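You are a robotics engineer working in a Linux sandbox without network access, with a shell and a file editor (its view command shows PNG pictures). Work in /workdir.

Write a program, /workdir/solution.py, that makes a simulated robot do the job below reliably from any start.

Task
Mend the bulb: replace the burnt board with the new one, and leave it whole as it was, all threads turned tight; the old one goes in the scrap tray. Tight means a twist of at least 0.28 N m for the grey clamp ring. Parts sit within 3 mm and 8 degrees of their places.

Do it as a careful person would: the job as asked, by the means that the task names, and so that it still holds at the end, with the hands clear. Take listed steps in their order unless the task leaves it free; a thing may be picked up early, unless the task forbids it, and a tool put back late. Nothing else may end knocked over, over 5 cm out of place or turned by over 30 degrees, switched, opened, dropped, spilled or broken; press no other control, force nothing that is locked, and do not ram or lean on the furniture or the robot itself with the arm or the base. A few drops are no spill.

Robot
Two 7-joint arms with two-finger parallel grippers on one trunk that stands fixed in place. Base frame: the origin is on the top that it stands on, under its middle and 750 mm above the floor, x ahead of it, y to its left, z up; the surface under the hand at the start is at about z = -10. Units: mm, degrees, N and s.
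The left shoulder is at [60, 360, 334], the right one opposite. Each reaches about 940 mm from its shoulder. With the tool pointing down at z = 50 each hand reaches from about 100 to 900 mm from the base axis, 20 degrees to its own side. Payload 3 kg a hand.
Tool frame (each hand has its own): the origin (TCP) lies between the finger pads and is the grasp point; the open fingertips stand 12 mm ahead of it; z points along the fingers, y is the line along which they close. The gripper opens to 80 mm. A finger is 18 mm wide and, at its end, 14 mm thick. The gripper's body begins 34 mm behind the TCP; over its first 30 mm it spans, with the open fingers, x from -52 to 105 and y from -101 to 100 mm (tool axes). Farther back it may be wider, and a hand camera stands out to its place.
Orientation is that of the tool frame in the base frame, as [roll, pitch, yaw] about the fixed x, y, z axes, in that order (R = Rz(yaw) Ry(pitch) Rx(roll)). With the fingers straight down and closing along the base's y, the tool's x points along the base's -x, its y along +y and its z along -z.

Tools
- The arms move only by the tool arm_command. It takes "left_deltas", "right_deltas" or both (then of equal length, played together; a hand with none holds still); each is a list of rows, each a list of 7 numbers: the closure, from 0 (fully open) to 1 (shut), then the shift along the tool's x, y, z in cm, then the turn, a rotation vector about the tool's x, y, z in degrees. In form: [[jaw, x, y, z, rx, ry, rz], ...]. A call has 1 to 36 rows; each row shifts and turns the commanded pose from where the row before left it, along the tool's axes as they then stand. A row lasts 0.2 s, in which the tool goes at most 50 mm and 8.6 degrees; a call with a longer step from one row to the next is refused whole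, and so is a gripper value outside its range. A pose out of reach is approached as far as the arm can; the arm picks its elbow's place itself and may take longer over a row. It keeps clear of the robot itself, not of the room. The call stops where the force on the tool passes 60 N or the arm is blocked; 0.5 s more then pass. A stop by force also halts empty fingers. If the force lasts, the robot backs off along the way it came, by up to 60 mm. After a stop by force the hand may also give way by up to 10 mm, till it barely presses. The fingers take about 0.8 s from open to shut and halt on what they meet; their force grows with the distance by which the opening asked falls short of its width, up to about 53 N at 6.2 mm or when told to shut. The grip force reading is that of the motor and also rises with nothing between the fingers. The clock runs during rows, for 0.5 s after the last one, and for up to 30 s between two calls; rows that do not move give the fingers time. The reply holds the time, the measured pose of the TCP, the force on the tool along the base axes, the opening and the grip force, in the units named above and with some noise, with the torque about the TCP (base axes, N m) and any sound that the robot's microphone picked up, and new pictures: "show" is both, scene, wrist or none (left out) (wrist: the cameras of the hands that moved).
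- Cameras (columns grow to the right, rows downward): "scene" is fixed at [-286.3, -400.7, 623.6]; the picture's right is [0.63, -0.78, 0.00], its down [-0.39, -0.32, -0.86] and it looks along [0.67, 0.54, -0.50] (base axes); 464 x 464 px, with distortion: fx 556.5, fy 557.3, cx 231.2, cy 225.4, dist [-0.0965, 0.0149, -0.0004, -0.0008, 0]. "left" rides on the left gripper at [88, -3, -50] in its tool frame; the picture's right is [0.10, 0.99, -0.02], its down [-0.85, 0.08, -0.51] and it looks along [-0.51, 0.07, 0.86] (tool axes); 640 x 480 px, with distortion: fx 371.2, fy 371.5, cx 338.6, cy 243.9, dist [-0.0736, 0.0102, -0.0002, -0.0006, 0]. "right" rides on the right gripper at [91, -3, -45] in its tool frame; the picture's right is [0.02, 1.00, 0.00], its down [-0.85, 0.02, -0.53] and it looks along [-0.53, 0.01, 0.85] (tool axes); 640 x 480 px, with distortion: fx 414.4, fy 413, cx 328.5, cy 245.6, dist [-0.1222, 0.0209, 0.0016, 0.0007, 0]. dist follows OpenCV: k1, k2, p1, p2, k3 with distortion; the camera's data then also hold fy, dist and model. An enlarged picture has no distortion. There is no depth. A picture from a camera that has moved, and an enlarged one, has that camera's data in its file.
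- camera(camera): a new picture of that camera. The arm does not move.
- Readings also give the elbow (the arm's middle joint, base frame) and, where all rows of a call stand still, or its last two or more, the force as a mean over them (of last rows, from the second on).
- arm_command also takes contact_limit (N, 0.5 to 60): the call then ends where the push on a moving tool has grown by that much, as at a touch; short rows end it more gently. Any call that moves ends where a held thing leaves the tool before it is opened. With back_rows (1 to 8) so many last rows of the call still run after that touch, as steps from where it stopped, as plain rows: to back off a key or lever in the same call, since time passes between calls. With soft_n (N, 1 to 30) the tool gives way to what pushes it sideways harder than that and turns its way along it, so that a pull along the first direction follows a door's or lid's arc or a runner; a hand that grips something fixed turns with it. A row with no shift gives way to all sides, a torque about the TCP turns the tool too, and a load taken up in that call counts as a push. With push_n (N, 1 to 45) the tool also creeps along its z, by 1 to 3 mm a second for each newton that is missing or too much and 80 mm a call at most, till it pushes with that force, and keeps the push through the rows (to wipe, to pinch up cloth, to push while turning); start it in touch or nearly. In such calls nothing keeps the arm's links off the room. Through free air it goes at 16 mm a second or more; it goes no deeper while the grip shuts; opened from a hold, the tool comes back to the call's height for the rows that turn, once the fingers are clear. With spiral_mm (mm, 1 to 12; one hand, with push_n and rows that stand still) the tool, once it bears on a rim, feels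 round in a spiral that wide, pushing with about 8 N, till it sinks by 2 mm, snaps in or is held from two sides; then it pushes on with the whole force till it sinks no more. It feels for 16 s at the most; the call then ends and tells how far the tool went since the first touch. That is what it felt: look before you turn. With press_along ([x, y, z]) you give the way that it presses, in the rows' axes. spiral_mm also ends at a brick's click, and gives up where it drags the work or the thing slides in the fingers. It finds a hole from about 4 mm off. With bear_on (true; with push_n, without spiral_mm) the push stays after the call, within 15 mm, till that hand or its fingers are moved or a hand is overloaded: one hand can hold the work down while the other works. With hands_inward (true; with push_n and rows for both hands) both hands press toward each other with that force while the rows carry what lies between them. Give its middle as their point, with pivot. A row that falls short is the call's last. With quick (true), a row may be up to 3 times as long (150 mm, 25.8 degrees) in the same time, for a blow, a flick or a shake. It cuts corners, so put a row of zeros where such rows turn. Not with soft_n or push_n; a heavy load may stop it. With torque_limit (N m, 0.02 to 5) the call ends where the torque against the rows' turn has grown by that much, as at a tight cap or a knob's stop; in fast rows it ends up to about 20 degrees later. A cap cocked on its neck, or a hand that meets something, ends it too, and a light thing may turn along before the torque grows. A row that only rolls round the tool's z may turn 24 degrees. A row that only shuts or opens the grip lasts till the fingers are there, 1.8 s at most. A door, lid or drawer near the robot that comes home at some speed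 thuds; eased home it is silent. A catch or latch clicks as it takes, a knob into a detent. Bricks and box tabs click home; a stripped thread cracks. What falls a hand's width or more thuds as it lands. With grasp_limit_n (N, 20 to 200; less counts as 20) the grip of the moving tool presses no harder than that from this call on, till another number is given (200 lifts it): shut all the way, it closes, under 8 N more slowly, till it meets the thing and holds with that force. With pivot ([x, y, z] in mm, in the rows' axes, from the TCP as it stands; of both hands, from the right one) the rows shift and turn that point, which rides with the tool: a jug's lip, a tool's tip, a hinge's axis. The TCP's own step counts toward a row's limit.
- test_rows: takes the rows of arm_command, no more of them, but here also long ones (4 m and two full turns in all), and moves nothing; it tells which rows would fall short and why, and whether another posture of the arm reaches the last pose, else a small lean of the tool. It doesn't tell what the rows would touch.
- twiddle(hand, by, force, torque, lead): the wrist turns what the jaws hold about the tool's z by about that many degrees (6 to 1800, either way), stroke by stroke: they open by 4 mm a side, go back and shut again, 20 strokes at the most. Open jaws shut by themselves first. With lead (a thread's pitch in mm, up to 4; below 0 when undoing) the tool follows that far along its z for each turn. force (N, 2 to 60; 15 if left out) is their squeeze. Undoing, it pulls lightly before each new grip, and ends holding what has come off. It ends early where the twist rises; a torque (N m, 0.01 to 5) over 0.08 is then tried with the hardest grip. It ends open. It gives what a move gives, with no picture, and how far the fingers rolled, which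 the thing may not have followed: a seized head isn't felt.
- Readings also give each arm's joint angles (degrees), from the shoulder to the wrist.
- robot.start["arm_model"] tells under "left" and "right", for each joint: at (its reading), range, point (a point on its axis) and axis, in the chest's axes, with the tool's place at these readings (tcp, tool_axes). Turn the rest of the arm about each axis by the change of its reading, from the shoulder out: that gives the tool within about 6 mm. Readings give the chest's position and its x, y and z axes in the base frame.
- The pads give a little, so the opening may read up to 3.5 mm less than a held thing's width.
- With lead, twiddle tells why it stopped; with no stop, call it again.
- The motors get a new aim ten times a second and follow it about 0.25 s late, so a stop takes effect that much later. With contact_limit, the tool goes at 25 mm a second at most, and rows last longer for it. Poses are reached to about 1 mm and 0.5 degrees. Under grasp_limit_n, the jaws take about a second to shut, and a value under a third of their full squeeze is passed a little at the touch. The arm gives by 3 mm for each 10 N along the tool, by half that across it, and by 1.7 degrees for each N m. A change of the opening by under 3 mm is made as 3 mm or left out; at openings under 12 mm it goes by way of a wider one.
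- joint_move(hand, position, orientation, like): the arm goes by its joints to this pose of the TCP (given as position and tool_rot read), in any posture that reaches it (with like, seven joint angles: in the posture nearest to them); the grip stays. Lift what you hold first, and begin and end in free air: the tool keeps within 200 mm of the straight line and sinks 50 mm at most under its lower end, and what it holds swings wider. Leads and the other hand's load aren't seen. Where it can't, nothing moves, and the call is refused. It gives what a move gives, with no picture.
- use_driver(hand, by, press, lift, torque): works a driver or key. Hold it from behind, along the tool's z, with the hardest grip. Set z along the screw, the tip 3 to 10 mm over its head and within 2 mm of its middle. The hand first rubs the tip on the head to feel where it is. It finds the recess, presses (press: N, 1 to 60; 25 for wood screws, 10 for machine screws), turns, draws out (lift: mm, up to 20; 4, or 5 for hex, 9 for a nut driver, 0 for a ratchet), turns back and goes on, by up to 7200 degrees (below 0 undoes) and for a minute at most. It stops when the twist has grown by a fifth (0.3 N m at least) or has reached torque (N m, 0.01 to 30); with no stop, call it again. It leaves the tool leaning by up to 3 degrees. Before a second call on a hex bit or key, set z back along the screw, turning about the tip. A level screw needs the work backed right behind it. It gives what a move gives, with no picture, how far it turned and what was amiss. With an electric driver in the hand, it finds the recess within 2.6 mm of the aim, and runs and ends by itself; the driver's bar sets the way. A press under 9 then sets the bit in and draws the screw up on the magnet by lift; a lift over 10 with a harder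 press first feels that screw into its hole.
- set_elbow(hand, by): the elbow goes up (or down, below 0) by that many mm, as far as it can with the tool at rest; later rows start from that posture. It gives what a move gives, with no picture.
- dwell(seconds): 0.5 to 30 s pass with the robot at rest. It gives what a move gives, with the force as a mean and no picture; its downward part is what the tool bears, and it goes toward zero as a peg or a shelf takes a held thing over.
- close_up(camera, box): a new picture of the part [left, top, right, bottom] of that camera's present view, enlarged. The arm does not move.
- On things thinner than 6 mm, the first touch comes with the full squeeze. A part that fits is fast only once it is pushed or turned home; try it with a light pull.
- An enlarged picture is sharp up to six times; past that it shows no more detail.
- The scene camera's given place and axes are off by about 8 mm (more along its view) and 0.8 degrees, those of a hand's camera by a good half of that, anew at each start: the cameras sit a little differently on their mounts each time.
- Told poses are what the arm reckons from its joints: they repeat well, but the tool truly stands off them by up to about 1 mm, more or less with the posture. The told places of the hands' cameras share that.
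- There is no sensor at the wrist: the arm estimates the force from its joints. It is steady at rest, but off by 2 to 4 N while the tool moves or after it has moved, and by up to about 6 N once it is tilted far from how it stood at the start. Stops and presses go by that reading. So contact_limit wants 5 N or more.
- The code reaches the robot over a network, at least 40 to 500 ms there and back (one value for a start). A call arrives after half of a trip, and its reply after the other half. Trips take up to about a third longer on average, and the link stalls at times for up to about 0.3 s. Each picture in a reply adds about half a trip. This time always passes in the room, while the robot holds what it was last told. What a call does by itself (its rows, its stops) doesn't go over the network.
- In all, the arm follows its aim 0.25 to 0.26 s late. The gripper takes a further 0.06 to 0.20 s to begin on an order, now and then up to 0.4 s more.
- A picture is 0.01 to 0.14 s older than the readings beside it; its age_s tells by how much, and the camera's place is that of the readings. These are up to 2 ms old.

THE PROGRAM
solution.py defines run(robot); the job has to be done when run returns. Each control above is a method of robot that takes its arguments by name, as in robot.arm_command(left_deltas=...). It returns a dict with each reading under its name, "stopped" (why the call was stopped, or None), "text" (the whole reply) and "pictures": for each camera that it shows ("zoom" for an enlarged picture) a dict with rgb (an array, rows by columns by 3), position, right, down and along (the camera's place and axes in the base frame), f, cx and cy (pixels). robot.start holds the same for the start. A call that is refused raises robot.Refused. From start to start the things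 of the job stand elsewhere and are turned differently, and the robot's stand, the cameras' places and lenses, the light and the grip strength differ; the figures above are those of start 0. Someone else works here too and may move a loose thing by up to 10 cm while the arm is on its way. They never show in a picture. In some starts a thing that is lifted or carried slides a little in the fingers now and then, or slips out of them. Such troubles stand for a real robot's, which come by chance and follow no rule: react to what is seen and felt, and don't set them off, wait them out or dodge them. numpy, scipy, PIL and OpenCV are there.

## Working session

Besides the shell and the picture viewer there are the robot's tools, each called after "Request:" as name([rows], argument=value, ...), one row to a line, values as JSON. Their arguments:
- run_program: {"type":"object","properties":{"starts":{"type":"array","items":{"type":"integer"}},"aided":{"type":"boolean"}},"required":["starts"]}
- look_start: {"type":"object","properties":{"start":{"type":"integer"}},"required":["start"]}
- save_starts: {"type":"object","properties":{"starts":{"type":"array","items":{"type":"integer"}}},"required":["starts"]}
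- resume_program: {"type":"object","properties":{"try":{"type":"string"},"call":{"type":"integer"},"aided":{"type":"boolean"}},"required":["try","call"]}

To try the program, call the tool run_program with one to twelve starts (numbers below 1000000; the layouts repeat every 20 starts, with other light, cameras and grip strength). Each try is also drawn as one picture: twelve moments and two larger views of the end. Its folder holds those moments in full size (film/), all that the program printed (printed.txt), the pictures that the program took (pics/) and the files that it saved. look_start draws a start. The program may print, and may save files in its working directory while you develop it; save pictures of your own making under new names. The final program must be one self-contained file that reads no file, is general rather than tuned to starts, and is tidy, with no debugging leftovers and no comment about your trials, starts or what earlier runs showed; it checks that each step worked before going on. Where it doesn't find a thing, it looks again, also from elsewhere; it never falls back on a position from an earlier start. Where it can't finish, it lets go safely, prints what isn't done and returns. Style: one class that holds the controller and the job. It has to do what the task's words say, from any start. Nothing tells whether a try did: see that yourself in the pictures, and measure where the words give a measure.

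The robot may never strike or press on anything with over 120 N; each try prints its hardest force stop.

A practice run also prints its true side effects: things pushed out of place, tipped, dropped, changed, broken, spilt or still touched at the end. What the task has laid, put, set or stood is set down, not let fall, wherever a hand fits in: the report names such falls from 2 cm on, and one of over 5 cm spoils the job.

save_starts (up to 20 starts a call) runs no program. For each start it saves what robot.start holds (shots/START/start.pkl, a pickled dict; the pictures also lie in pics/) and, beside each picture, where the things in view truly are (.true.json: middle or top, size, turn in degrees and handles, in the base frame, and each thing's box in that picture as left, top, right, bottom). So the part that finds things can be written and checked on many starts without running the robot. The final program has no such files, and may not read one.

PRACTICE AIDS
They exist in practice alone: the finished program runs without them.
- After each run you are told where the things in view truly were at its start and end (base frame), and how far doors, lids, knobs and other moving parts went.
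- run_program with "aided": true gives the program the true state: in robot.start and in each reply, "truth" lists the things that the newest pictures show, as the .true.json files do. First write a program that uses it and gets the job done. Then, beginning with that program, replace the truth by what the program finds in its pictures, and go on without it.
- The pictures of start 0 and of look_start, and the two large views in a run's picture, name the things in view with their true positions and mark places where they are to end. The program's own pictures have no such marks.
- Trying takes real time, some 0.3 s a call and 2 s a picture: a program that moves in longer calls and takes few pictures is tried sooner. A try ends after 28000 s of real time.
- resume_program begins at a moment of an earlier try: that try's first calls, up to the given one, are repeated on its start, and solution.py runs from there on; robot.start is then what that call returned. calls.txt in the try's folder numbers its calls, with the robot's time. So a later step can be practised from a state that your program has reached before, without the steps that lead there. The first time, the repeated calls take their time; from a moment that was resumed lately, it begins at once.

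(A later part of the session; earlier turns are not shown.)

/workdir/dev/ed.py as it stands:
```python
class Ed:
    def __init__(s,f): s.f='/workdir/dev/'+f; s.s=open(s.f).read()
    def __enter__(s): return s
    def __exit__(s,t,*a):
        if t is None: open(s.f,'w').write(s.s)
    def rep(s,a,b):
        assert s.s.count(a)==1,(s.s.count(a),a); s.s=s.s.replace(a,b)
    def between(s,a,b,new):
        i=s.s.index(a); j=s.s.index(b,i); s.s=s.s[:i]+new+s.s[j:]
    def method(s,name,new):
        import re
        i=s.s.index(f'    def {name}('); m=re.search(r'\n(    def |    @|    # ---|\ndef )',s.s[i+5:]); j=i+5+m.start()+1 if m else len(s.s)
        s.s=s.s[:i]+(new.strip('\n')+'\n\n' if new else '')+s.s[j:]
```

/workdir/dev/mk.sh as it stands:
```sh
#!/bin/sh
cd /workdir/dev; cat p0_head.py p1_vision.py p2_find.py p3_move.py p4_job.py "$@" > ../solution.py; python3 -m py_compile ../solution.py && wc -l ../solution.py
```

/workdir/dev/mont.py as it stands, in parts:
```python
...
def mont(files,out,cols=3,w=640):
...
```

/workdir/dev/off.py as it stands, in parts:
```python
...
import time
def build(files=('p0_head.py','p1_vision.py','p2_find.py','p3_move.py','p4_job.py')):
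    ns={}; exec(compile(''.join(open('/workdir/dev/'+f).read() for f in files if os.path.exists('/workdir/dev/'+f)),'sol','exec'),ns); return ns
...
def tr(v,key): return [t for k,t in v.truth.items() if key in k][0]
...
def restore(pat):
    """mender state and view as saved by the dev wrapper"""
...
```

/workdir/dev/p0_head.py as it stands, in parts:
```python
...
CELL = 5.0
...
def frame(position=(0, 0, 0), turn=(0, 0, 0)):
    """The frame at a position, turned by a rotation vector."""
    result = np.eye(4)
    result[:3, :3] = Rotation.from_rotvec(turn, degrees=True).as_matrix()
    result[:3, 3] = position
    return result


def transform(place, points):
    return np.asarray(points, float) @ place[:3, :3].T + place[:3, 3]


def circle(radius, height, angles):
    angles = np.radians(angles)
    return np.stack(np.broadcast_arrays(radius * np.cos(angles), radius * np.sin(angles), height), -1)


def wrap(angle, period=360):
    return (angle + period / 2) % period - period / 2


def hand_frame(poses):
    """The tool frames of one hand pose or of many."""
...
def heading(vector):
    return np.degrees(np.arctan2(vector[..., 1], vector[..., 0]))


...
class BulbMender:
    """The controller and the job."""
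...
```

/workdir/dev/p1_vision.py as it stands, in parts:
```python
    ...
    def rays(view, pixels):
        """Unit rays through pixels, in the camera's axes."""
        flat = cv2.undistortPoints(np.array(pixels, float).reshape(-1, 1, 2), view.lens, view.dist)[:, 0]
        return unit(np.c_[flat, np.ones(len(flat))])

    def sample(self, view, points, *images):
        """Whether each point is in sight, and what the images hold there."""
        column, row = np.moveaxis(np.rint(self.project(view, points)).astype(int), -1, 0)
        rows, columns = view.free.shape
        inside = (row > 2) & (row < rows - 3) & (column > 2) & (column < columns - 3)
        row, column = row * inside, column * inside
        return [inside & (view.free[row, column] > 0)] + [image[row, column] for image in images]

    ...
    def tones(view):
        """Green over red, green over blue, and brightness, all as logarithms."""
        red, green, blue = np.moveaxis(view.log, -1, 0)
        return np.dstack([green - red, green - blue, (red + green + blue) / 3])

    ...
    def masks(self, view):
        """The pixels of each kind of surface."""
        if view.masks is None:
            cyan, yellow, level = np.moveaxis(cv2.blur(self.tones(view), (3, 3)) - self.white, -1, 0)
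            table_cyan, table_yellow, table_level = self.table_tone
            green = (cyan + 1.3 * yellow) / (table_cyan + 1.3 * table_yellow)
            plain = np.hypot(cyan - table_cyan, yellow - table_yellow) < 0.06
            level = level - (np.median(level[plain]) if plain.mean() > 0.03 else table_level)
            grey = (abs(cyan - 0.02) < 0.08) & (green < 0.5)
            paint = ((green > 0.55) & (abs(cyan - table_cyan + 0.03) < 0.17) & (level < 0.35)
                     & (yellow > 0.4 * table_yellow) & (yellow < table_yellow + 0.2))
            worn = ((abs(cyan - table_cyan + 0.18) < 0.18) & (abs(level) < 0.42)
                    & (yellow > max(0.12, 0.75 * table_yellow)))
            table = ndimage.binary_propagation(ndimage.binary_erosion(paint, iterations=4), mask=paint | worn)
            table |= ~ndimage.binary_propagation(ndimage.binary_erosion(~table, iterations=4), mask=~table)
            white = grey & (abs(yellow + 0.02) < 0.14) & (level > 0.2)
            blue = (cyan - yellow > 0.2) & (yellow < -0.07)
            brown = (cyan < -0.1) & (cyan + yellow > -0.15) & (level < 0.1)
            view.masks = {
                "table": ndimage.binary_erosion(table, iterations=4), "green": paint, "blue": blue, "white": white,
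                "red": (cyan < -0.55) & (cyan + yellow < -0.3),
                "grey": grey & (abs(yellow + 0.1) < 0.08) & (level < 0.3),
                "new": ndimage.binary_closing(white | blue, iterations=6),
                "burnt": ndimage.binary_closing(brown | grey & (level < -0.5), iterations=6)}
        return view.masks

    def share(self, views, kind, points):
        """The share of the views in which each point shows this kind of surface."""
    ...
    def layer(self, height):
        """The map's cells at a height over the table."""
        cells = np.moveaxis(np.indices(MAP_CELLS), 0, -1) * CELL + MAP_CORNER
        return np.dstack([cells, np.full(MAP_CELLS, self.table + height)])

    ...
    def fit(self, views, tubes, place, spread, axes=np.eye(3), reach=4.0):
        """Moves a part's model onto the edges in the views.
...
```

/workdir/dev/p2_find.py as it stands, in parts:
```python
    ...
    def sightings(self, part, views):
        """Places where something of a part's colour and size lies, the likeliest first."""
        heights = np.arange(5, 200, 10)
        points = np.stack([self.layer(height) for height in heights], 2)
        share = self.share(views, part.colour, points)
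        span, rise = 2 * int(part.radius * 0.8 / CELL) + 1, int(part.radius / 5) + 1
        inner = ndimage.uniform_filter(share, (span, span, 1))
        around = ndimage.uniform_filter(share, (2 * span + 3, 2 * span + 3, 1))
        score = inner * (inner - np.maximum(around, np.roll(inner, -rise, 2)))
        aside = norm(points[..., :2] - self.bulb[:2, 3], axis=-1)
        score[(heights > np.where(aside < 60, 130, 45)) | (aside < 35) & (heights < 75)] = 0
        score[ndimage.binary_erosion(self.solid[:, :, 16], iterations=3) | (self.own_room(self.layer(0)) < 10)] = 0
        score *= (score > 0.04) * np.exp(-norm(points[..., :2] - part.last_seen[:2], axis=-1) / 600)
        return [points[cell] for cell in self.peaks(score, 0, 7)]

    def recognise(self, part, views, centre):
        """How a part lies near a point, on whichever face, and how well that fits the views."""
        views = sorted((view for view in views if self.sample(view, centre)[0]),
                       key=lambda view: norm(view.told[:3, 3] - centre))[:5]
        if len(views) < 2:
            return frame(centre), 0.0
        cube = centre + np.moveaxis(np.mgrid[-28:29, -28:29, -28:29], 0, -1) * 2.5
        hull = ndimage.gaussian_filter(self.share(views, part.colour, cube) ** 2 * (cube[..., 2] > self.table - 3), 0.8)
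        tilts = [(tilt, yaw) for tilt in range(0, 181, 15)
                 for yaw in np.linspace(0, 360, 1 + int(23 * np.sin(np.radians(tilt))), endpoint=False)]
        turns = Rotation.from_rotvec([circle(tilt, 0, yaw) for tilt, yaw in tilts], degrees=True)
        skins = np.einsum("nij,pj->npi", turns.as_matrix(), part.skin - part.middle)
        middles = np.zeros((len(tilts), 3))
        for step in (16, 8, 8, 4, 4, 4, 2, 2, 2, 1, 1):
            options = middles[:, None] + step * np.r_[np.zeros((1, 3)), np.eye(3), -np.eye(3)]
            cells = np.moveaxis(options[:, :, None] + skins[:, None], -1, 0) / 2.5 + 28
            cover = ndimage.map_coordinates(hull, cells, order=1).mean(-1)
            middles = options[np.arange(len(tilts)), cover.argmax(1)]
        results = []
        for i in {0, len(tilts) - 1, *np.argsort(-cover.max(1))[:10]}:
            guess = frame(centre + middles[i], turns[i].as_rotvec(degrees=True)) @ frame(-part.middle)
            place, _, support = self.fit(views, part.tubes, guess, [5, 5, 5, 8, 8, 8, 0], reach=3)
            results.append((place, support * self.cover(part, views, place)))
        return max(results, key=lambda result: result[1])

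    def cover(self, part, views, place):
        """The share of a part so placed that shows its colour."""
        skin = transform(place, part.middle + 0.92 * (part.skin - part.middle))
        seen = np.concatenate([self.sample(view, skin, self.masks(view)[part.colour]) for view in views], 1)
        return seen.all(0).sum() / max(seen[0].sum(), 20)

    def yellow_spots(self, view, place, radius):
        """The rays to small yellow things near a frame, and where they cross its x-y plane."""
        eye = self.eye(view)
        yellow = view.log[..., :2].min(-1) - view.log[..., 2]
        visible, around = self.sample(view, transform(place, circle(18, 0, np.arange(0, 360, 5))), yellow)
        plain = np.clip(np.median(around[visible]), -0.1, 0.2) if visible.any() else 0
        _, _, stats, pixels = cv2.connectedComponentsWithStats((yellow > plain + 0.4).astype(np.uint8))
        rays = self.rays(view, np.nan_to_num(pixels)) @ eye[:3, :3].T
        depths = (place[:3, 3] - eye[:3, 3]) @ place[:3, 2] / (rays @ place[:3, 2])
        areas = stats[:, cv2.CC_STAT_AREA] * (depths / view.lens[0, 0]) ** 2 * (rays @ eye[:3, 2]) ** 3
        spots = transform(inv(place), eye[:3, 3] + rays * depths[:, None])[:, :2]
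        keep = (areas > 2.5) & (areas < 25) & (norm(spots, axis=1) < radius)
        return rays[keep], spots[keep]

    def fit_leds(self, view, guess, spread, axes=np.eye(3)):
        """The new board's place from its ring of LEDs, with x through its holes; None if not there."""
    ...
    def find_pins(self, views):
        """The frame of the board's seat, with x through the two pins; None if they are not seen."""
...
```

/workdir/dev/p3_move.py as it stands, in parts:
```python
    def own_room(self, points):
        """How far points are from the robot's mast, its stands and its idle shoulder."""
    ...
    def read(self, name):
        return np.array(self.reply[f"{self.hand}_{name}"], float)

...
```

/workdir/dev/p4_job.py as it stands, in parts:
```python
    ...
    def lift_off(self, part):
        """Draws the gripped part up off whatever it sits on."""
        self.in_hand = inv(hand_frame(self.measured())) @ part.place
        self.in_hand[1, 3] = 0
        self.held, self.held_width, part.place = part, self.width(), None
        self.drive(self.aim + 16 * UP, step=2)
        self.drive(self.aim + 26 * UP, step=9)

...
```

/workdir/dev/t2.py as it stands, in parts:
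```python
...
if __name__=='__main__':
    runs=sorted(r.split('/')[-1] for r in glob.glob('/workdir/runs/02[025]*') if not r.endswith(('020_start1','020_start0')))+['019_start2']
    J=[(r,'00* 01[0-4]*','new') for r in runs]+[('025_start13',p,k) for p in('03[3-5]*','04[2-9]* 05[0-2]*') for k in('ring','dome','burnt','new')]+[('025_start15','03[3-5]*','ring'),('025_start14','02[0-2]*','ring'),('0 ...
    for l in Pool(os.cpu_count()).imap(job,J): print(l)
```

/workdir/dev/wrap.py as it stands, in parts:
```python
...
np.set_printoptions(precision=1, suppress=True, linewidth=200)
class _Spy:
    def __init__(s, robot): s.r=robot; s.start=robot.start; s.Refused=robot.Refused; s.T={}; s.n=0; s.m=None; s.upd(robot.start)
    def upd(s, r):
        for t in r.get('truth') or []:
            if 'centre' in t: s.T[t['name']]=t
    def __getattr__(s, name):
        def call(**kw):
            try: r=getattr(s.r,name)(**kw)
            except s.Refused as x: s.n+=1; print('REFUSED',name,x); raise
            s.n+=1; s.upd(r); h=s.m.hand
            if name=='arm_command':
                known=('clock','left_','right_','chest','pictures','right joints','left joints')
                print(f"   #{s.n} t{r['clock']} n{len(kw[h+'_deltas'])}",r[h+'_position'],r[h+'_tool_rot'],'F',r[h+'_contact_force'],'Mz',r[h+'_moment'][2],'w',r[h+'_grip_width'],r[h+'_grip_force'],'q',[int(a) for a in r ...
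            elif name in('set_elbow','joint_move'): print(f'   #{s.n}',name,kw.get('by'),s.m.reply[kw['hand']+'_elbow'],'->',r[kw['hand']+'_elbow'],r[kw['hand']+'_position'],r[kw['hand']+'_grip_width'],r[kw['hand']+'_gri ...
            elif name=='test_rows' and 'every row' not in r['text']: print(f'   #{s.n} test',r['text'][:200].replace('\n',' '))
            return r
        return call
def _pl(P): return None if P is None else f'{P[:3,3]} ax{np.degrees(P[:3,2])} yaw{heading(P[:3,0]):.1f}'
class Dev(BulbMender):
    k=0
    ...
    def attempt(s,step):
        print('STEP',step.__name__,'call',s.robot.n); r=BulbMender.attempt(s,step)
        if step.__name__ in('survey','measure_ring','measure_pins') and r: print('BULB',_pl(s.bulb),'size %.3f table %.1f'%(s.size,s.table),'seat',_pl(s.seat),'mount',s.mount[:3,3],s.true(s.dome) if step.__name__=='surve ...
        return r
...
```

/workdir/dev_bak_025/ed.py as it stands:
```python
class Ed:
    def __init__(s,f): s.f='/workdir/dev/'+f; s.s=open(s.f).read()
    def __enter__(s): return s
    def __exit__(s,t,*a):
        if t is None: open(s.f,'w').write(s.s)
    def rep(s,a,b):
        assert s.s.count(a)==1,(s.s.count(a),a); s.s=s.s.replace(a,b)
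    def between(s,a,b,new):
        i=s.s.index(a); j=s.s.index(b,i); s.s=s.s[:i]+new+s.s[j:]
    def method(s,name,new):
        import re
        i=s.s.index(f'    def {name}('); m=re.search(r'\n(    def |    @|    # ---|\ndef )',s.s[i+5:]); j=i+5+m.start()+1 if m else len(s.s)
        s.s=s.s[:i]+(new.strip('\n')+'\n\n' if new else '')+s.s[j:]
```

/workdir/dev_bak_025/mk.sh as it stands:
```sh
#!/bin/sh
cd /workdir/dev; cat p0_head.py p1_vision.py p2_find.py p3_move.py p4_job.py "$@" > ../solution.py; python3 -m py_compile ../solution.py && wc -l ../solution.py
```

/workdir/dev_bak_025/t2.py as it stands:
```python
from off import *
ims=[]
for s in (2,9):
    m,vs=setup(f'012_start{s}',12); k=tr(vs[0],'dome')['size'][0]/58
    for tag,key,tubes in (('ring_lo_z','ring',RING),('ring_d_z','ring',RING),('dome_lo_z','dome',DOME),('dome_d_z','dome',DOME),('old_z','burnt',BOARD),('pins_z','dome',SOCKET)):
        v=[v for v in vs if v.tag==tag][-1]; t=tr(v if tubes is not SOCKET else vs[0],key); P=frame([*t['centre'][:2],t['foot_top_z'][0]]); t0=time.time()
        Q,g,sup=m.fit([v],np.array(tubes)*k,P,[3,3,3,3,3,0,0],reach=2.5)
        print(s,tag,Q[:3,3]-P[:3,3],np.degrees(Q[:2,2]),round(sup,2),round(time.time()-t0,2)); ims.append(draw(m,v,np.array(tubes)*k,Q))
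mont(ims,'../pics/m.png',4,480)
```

View /workdir/pics/m.png

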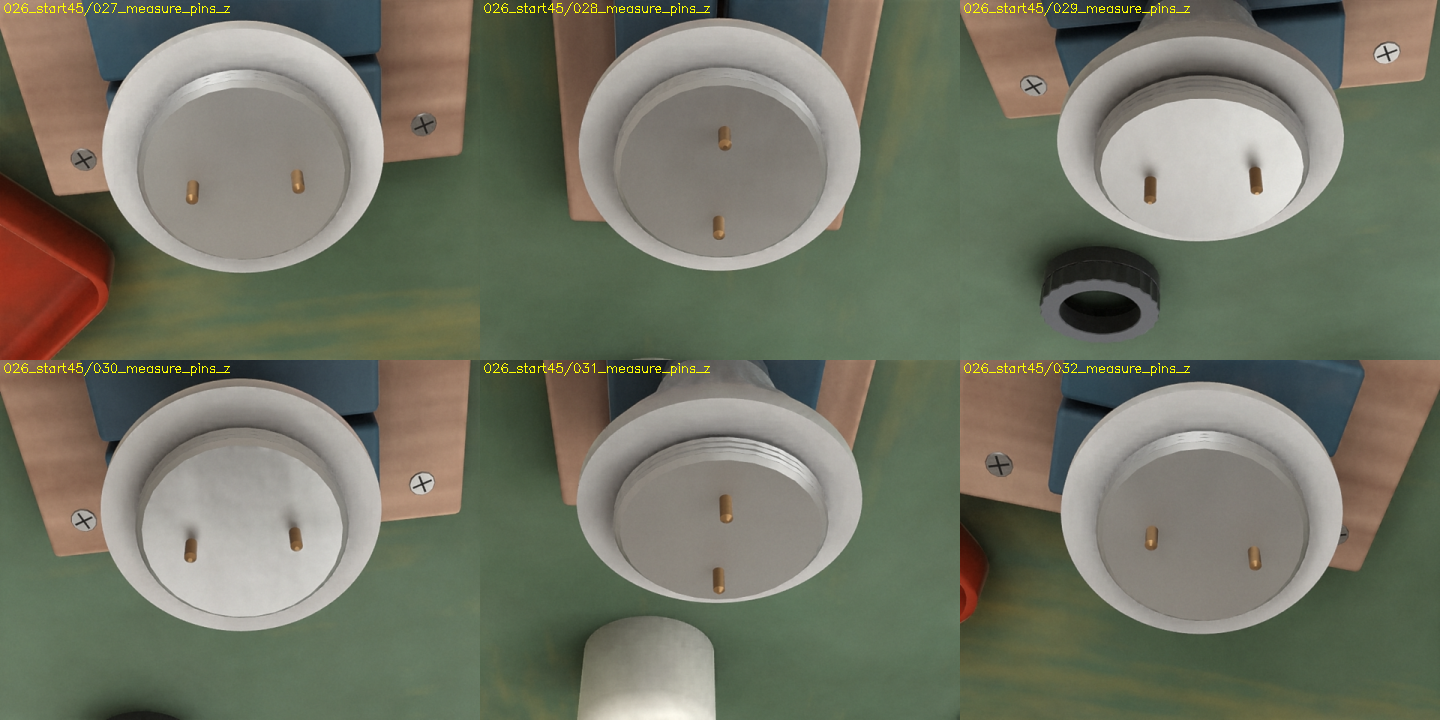

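```bash
cd /workdir/dev; cat > t3.py <<'E'
from off import *
runs=sorted(r.split('/')[-1] for r in glob.glob('/workdir/runs/02[0256]*'))
for run in runs:
    o=[]
    for pat,kind in (('*measure_pins*','pin'),('*inspect_held*','led')):
        R=[x for x in restore(run+'/'+pat) if kind=='pin' or x[1].p['held']=='new board'][:3]; a=[]
        for m,v in R:
            P=m.bulb@frame([0,0,9.6]) if kind=='pin' else v.tool@m.in_hand@frame([0,0,2])
            x,y=np.mgrid[-17:17:.2,-17:17:.2].reshape(2,-1); k=np.hypot(x,y)<(14.5 if kind=='pin' else 17); pts=transform(P,np.c_[x,y,0*x][k])
            vis,l=m.sample(v,pts,v.log); l=l[vis]; d=l[:,:2]-l[:,2:]; base=np.median(d,0); s=d.sum(1); top=d[s>np.percentile(s,98.8 if kind=='pin' else 95)].mean(0)
            a.append(np.r_[base,top-base])
        o.append(np.mean(a,0) if a else None)
    print(run,*o)
E
python3 t3.py
```

```text
020_start0 [0.16 0.11 1.88 1.79] [0.15 0.09 2.71 2.55]
020_start1 None None
020_start3 [0.05 0.08 1.22 0.98] [0.12 0.14 2.96 2.8 ]
020_start4 [0.04 0.04 1.65 1.44] [0.05 0.04 3.14 2.94]
022_start0 [0.14 0.09 1.81 1.73] [0.12 0.06 2.96 2.81]
022_start1 [0.02 0.05 1.32 1.03] [0.   0.04 3.04 2.82]
022_start10 [0.13 0.06 0.73 0.5 ] [0.12 0.06 2.21 2.01]
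022_start5 [0.13 0.1  0.94 0.78] [0.14 0.1  2.54 2.39]
022_start6 [0.16 0.12 1.27 1.13] [0.16 0.12 1.84 1.64]
022_start7 [ 0.   -0.03  0.86  0.48] [-0.04 -0.04  3.15  2.89]
022_start8 [0.05 0.09 1.16 0.93] [0.02 0.07 2.81 2.62]
022_start9 [0.05 0.02 1.48 1.22] [0.08 0.04 3.11 2.89]
025_start11 [-0.05 -0.07  0.7   0.47] [-0.06 -0.07  1.86  1.71]
025_start12 [0.01 0.06 0.92 0.81] [0.03 0.06 2.94 2.73]
025_start13 [0.08 0.08 0.66 0.45] [0.1  0.1  1.82 1.67]
025_start14 None None
025_start15 [0.06 0.12 1.   0.87] [0.11 0.16 2.5  2.29]
025_start16 [0.03 0.06 0.97 0.76] [0.02 0.05 1.83 1.65]
025_start17 [0.1  0.05 0.72 0.54] [0.14 0.08 1.85 1.68]
025_start18 [0.07 0.04 1.22 1.04] [0.11 0.08 3.06 2.87]
025_start19 [0.09 0.02 0.86 0.69] [0.1  0.03 2.1  1.93]
026_start13 [0.08 0.08 0.66 0.45] [0.1  0.1  1.85 1.7 ]
026_start14 [0.05 0.05 1.02 0.69] [0.08 0.08 1.93 1.7 ]
026_start40 [0.09 0.05 0.94 0.69] [0.07 0.04 1.13 0.98]
026_start41 [0.02 0.02 0.99 0.81] [0.07 0.06 3.05 2.81]
026_start42 [-0.03  0.01  0.78  0.5 ] [-0.01  0.04  1.68  1.54]
026_start43 [0.09 0.16 1.11 0.91] [0.1  0.16 2.19 1.93]
026_start44 [0.01 0.02 0.87 0.73] [0.01 0.01 2.07 1.83]
026_start45 [0.07 0.05 0.6  0.35] None
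026_start46 [0.11 0.06 0.81 0.59] [0.09 0.06 3.42 3.19]
026_start47 [0.15 0.14 1.47 1.11] [0.14 0.14 3.09 2.92]
```

```bash
cd /workdir/dev; cat > t1.py <<'E'
from off import *
R=restore('026_start46/03[6-9]*')+restore('026_start46/04[01]*')+restore('026_start46/05[6-8]*'); m=R[0][0]; vs=[v for _,v in R]
ims=[]
for v in vs:
    im=v.rgb[:,:,::-1].copy(); k=m.masks(v)['grey']; e=k&~ndimage.binary_erosion(k); im[e]=(255,0,255); ims.append(im)
    t=cv2.blur(m.tones(v),(3,3))-m.white
    pts=circle(22,m.table+16,np.arange(0,360,30))+[181,237,0]
    print(m.sample(v,pts,t)[1].mean(0), m.table_tone)
mont(ims,'/workdir/pics/m.png',3,480)
E
python3 t1.py
```

```text
[ 0.04 -0.13  4.52] [0.12 0.14 4.61]
[ 0.04 -0.13  4.67] [0.12 0.14 4.61]
[ 0.04 -0.14  4.53] [0.12 0.14 4.61]
[ 0.04 -0.13  4.35] [0.12 0.14 4.61]
[ 0.04 -0.14  4.54] [0.12 0.14 4.61]
[ 0.03 -0.12  4.58] [0.12 0.14 4.61]
[ 0.03 -0.12  4.4 ] [0.12 0.14 4.61]
[ 0.04 -0.13  4.49] [0.12 0.14 4.61]
[ 0.04 -0.14  4.53] [0.12 0.14 4.61]
```

View /workdir/pics/m.png

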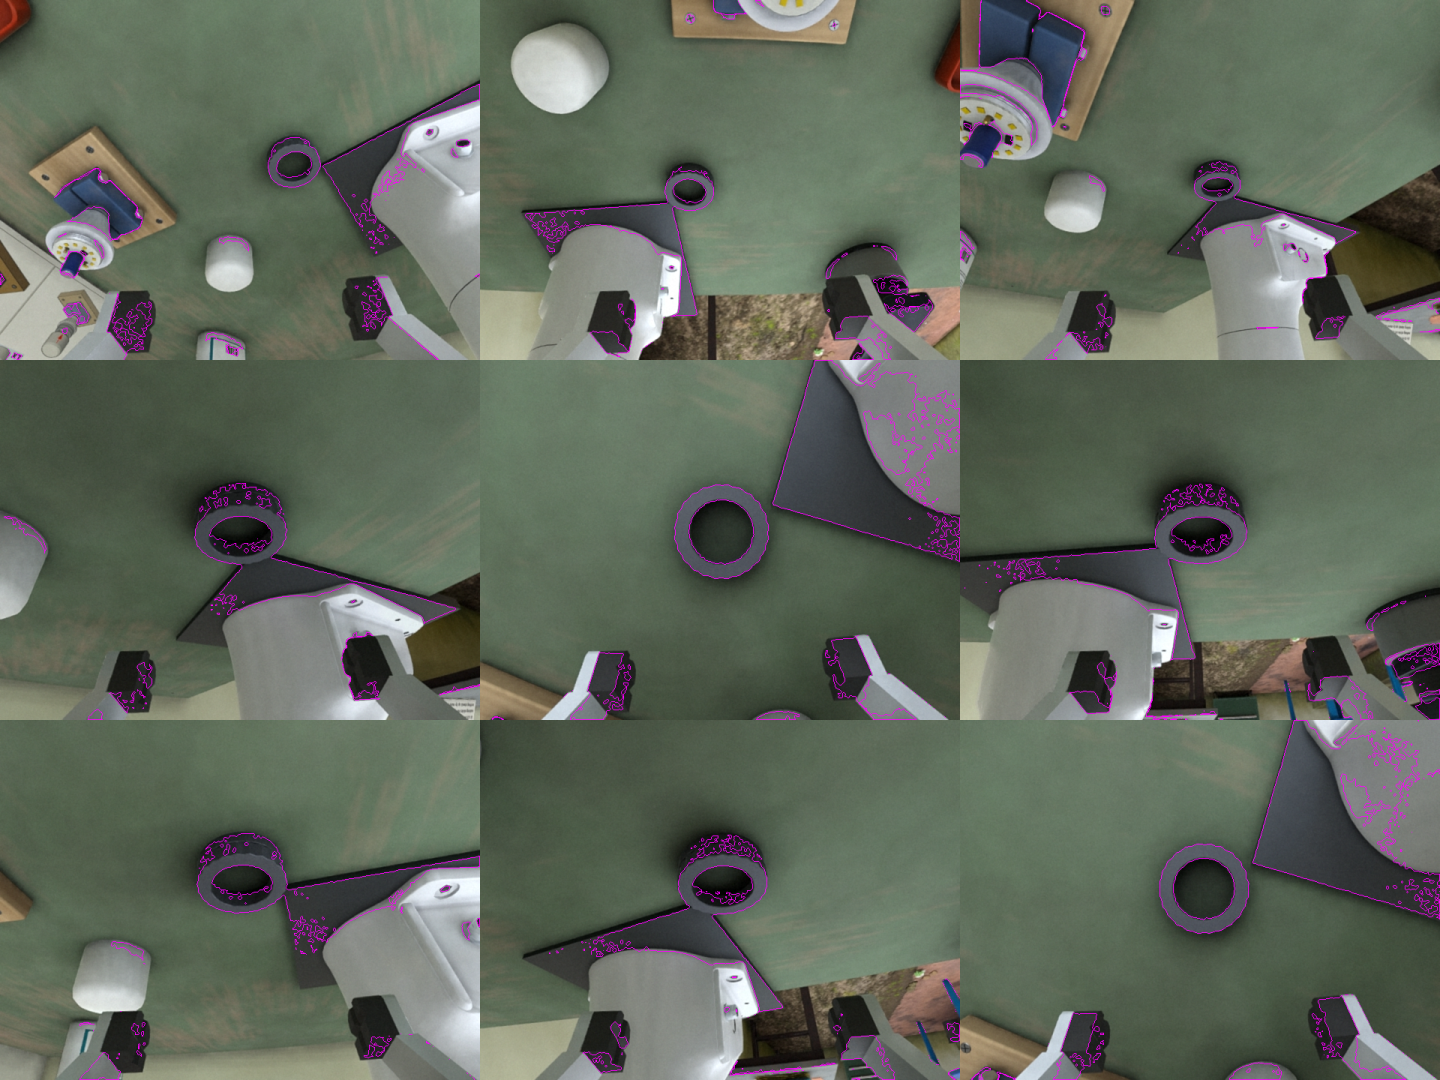

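```bash
cd /workdir/dev; cat > e1.py <<'E'
from ed import Ed
with Ed('p1_vision.py') as e:
    e.rep('''"grey": grey & (abs(yellow + 0.1) < 0.08) & (level < 0.3),''','''"grey": ndimage.binary_closing(grey & (abs(yellow + 0.12) < 0.11) & (level < 0.3), iterations=3),''')
with Ed('p2_find.py') as e:
    e.between('''        yellow = view.log[..., :2].min(-1)''','''        rays = self.rays(view, np.nan_to_num''','''        yellow = (view.log[..., :2] + [0, 0.25]).min(-1) - view.log[..., 2]
        disc = circle(np.arange(6, 18.1, 0.5)[:, None], 0, np.arange(0, 360, 3))
        visible, tones = self.sample(view, transform(place, disc), yellow)
        plain, peak = np.percentile(tones[visible], [50, 99.5]) if visible.any() else (0, 1)
        least = np.clip(plain, -0.1, 0.25) + np.clip(0.45 * (peak - plain), 0.15, 0.55)
        _, _, stats, pixels = cv2.connectedComponentsWithStats((yellow > least).astype(np.uint8))
''')
    e.between('''        share = self.share(views, part.colour, points)''','''        score *= (score''','''        share = ndimage.grey_closing(self.share(views, part.colour, points) ** 2, (7, 7, 1))
        share[self.own_room(self.layer(0)) < 5] = 0
        span, rise = 2 * int(part.radius * 0.8 / CELL) + 1, int(part.radius / 5) + 1
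        inner = ndimage.uniform_filter(share, (span, span, 1))
        around = ndimage.uniform_filter(share, (2 * span + 3, 2 * span + 3, 1))
        score = inner * (inner - np.maximum(around, np.roll(inner, -rise, 2)))
        aside = norm(points[..., :2] - self.bulb[:2, 3], axis=-1)
        score[(heights > np.where(aside < 60, 130, 30)) | (aside < 35) & (heights < 75)] = 0
        score[ndimage.binary_erosion(self.solid[:, :, 16], iterations=3)] = 0
''')
    e.rep("(score > 0.04)","(score > 0.02)")
    e.between('''        results = []
        for i in {0''','''    def cover(''','''        guesses = [(frame([*centre[:2], self.table]), [6, 6, 2, 1, 1, 1, 0], 1.15)]
        for i in {0, len(tilts) - 1, *np.argsort(-cover.max(1))[:10]}:
            guess = frame(centre + middles[i], turns[i].as_rotvec(degrees=True)) @ frame(-part.middle)
            guesses.append((guess, [5, 5, 5, 8, 8, 8, 0], 1.0))
        results = []
        for guess, spread, favour in guesses:
            place, _, support = self.fit(views, part.tubes, guess, spread, reach=3.5)
            results.append((place, support * self.cover(part, views, place), favour))
        return max(results, key=lambda result: result[1] * result[2])[:2]

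''')
E
python3 e1.py
cat > t4.py <<'E'
from off import *
runs=sorted(r.split('/')[-1] for r in glob.glob('/workdir/runs/02[0256]*'))
for run in runs:
    R=restore(run+'/*measure_pins*')[:3]
    if not R: continue
    m=R[0][0]; vs=[v for _,v in R]; level=m.bulb@frame([0,0,9.6*m.size])
    n=[len(m.yellow_spots(v,level,14.5*m.size)[0]) for v in vs]; s=m.find_pins(vs)
    o=[]
    for m2,v in restore(run+'/*inspect_held*'):
        if v.p['held']=='new board':
            P=m2.fit_leds(v,v.tool@m2.in_hand,[4,2,4,1,6,30],v.tool[:3,:3]); T=tr(v,'new board')
            o.append(None if P is None else (len(m2.yellow_spots(v,P@frame([0,0,2]),32)[0]),np.round(P[:2,3]-T['centre'][:2],1),round(float(wrap(heading(P[:3,0])-T['yaw'],180)),1)))
            old=m2.seat
    print(run,n,None if s is None else (s[:2,3]-(old if o else m.bulb)[:2,3],round(float(wrap(heading(s[:3,0])-heading(old[:3,0]),180)),1)),*o)
E
python3 t4.py | sed 's/array//g'
```

```text
020_start0 [2, 2, 2] (([0.  , 0.01]), 0.1) (8, ([-0.2, -0.2]), -0.1)
020_start3 [2, 2, 2] (([ 0.01, -0.  ]), 0.0) (10, ([ 0.3, -0.5]), 0.4) (9, ([ 0.4, -0.1]), 0.4)
020_start4 [2, 2, 2] (([0.  , 0.01]), -0.0) (8, ([0.5, 0.2]), -0.3)
022_start0 [2, 2, 2] (([ 0., -0.]), 0.0) (9, ([ 1. , -0.3]), 0.1)
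022_start1 [2, 2, 2] (([0., 0.]), -0.0) (9, ([-0.1, -0.4]), 0.3)
022_start10 [2, 2, 2] (([ 0.03, -0.02]), -0.0) (10, ([-0.4,  0.1]), 0.5)
022_start5 [2, 2, 2] (([-0.01, -0.01]), 0.0) (8, ([-0.1,  0.9]), -0.2)
022_start6 [2, 2, 2] (([ 0., -0.]), -0.0) (9, ([-0.2,  0.1]), -0.3)
022_start7 [2, 2, 2] (([-0.08,  0.05]), -0.1) (9, ([0.4, 0.5]), -0.3)
022_start8 [2, 2, 2] (([-0.01,  0.01]), 0.0) (9, ([-1.1, -0.4]), 0.4)
022_start9 [2, 2, 2] (([0.01, 0.  ]), 0.0) (9, ([-0.4, -0.6]), -0.2)
025_start11 [2, 2, 2] (([-0.03, -0.13]), -0.1) (9, ([-0.7, -0. ]), -0.4)
025_start12 [2, 2, 2] (([-0.,  0.]), -0.1) (9, ([-0.4,  0.6]), 0.4)
025_start13 [2, 2, 2] (([ 0.02, -0.01]), -0.1) (6, ([ 0.6, -0.5]), 0.3)
025_start15 [2, 2, 2] (([0.01, 0.  ]), 0.0) (9, ([-1.1, -0.5]), 0.4)
025_start16 [2, 2, 2] (([0.01, 0.  ]), 0.0) (9, ([-0.9, -0.2]), 0.5)
025_start17 [2, 2, 2] (([-0.12, -0.01]), -0.4) (9, ([-0.3, -0.7]), 0.1)
025_start18 [2, 2, 2] (([0., 0.]), 0.0) (8, ([0.3, 1. ]), 0.1)
025_start19 [2, 2, 2] (([-0.02,  0.01]), 0.0) (7, ([-0.5,  1.2]), 0.3)
026_start13 [2, 2, 2] (([-0.26,  0.09]), 0.0) (6, ([-0.1, -0.7]), -0.0)
026_start14 [2, 2, 2] (([-0.02, -0.  ]), -0.0) (9, ([-0.6,  0.2]), -0.3)
026_start40 [2, 2, 2] (([-0.,  0.]), 0.0) (14, ([ 0.3, -0.1]), -0.4)
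026_start41 [2, 2, 2] (([-0.  , -0.01]), -0.0) (8, ([-0.1,  1.4]), 0.4)
026_start42 [2, 2, 2] (([ 0.06, -0.02]), -0.2) (10, ([0.2, 0.1]), -0.1)
026_start43 [2, 2, 2] (([-0.  ,  0.01]), -0.0) (8, ([-0.8, -0.4]), 0.4)
026_start44 [2, 2, 2] (([0., 0.]), 0.0) (9, ([0.2, 0.2]), -0.2)
026_start45 [2, 2, 2] (([ 0.11, -0.02]), 7.2)
026_start46 [2, 2, 2] (([-0.02, -0.02]), 0.0) (10, ([-0.1,  0.5]), -0.4)
026_start47 [2, 2, 2] (([-0.  ,  0.02]), 0.0) (8, ([0.1, 0.8]), -0.1)
```

```bash
cd /workdir/dev; python3 - <<'E'
s=open('t2.py').read()
s=s.replace("glob.glob('/workdir/runs/02[025]*')","glob.glob('/workdir/runs/02[56]*')").replace("    for l in Pool","    J+=[('026_start46',p,'ring') for p in('03[6-8]*','039* 04[01]*','04[2-9]* 05[0-2]*','05[3-5]*','05[6-8]*')]\n    for l in Pool")
open('t2.py','w').write(s)
E
OMP_NUM_THREADS=1 timeout 570 python3 t2.py
```

```text
025_start11 00* 01[0-4]* new 0.29 [0.75] 0.22 0.36 0.21 0.19 0.46 0.16 13s
025_start12 00* 01[0-4]* new [0.64] 0.16 0.18 0.28 0.22 0.27 0.47 0.15 14s
025_start13 00* 01[0-4]* new 0.19 [0.59] 0.41 0.23 0.28 0.29 0.13 0.16 14s
025_start14 00* 01[0-4]* new 0.17 [0.64] 0.24 0.41 0.24 0.42 0.24 0.17 14s
025_start15 00* 01[0-4]* new [0.69] 0.17 0.52 0.04 0.19 0.22 0.20 0.20 12s
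025_start16 00* 01[0-4]* new 0.28 [0.57] 0.56 0.20 0.18 0.23 0.22 0.21 14s
025_start17 00* 01[0-4]* new [0.70] 0.18 0.29 0.30 0.30 0.17 0.26 0.20 15s
025_start18 00* 01[0-4]* new 0.20 [0.61] 0.21 0.27 0.17 0.21 0.27 0.21 16s
025_start19 00* 01[0-4]* new 0.18 [0.62] 0.44 0.21 0.19 0.32 0.23 0.18 15s
026_start13 00* 01[0-4]* new 0.16 [0.59] 0.38 0.24 0.30 0.13 0.29 0.16 15s
026_start14 00* 01[0-4]* new 0.18 [0.65] 0.20 0.35 0.24 0.42 0.26 0.19 13s
026_start40 00* 01[0-4]* new [0.65] 0.19 0.13 0.22 0.23 0.21 0.23 0.20 14s
026_start41 00* 01[0-4]* new 0.21 [0.70] 0.20 0.42 0.16 0.20 0.20 0.15 15s
026_start42 00* 01[0-4]* new 0.15 [0.70] 0.23 0.40 0.25 0.07 0.26 0.14 13s
026_start43 00* 01[0-4]* new 0.21 [0.67] 0.25 0.28 0.22 0.30 0.44 0.26 14s
026_start44 00* 01[0-4]* new 0.15 [0.56] 0.25 0.34 0.20 0.28 0.40 0.17 14s
026_start45 00* 01[0-4]* new 0.12 [0.65] 0.28 0.24 0.23 0.21 0.31 0.14 16s
026_start46 00* 01[0-4]* new [0.67] 0.24 0.35 0.27 0.20 0.20 0.22 0.13 13s
026_start47 00* 01[0-4]* new [0.62] 0.18 0.48 0.30 0.33 0.20 0.28 0.21 13s
019_start2 00* 01[0-4]* new 0.19 [0.65] 0.16 0.39 0.29 0.26 0.30 0.26 13s
025_start13 03[3-5]* ring [0.55] 0.06 0.00 0.09 0.00 0.09 5s
025_start13 03[3-5]* dome 0.37 [0.87] 0.31 0.31 0.31 0.18 0.27 0.37 5s
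025_start13 03[3-5]* burnt 0.31 0.22 0.23 0.13 0.18 0.24 0.25 0.14 10s
025_start13 03[3-5]* new [0.44] 0.35 0.47 0.29 0.29 0.26 0.00 [0.64] 7s
025_start13 04[2-9]* 05[0-2]* ring [0.50] 0.06 0.06 0.04 8s
025_start13 04[2-9]* 05[0-2]* dome 0.46 [0.73] 0.18 0.19 0.20 0.00 0.18 0.49 8s
025_start13 04[2-9]* 05[0-2]* burnt [0.43] 0.21 0.32 0.28 0.10 0.13 0.16 0.06 15s
025_start13 04[2-9]* 05[0-2]* new [0.35] 0.26 0.23 0.26 0.30 0.33 0.37 [0.48] 15s
025_start15 03[3-5]* ring [0.53] 0.17 0.09 0.09 5s
025_start14 02[0-2]* ring [0.57] 0.16 0.11 0.10 0.09 0.00 0.00 [0.57] 7s
025_start16 039* 04* ring [0.50] 0.02 5s
025_start16 039* 04* dome 0.52 [0.83] 0.14 0.03 0.18 0.09 0.20 0.52 9s
025_start16 039* 04* burnt [0.39] 0.17 0.09 0.16 8s
026_start46 03[6-8]* ring [0.60] 0.16 0.25 0.16 4s
026_start46 039* 04[01]* ring [0.75] 0.00 1s
026_start46 04[2-9]* 05[0-2]* ring [0.51] 0.15 0.20 0.18 0.10 0.18 0.05 12s
026_start46 05[3-5]* ring [0.56] 0.16 0.36 0.09 0.09 0.12 7s
026_start46 05[6-8]* ring [0.73] 0.00 0.00 1s
```

```bash
cd /workdir/dev; cat > e1.py <<'E'
from ed import Ed
with Ed('wrap.py') as e:
    e.rep('''        def call(**kw):
''','''        def call(**kw):
            if name=='arm_command' and s.fault and s.m.held is not None and s.m.step==s.fault[0] and s.m.lifted is not None:
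                rows=kw['right_deltas']; T=hand_frame(s.m.aim)
                for j,row in enumerate(rows):
                    n=int(norm(row[1:4])*2)+1
                    for i in range(1,n+1):
                        part=[row[0]]+[x*i/n for x in row[1:]]; P=T@frame(np.multiply(part[1:4],10),part[4:])
                        d=norm(P[:2,3]-s.m.lifted[:2]) if s.fault[1]>=0 else -norm(P[:2,3]-s.m.bulb[:2,3])
                        if d>=s.fault[1]:
                            s.fault=None; print('FAULT at',P[:3,3]); call(right_deltas=rows[:j]+[part]); call(right_deltas=[[max(1-(s.m.held_width+14)/80,0),0,0,0,0,0,0]])
                            return dict(call(right_deltas=[[1,0,0,0,0,0,0]]),stopped='the held thing left the tool')
                    T=P
''')
    e.rep("s.n=0; s.m=None;","s.n=0; s.m=None; k=int(__import__('re').findall(r'start(\\d+)',__import__('os').getcwd()+'start0')[0]); s.fault=_FAULTS[(k-1000)//20%10] if 1000<=k<2000 else None;")
    e.rep("class _Spy:","_FAULTS=[('remove_dome',8),('remove_ring',15),('scrap_old_board',25),('fit_new_board',20),('fit_new_board',-22),('fit_ring',-45),('fit_dome',-40),('scrap_old_board',70),('remove_dome',60),('fit_new_board',-4)]\nclass _Spy:")
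    e.rep("    k=0\n","    k=0; lifted=None; step=None\n    def lift_off(s,part):\n        s.lifted=None; BulbMender.lift_off(s,part); s.lifted=s.aim[:3].copy()\n")
    e.rep("        print('STEP',","        s.step=step.__name__; print('STEP',")
E
python3 e1.py; ./mk.sh wrap.py
```

```text
1488 ../solution.py
```

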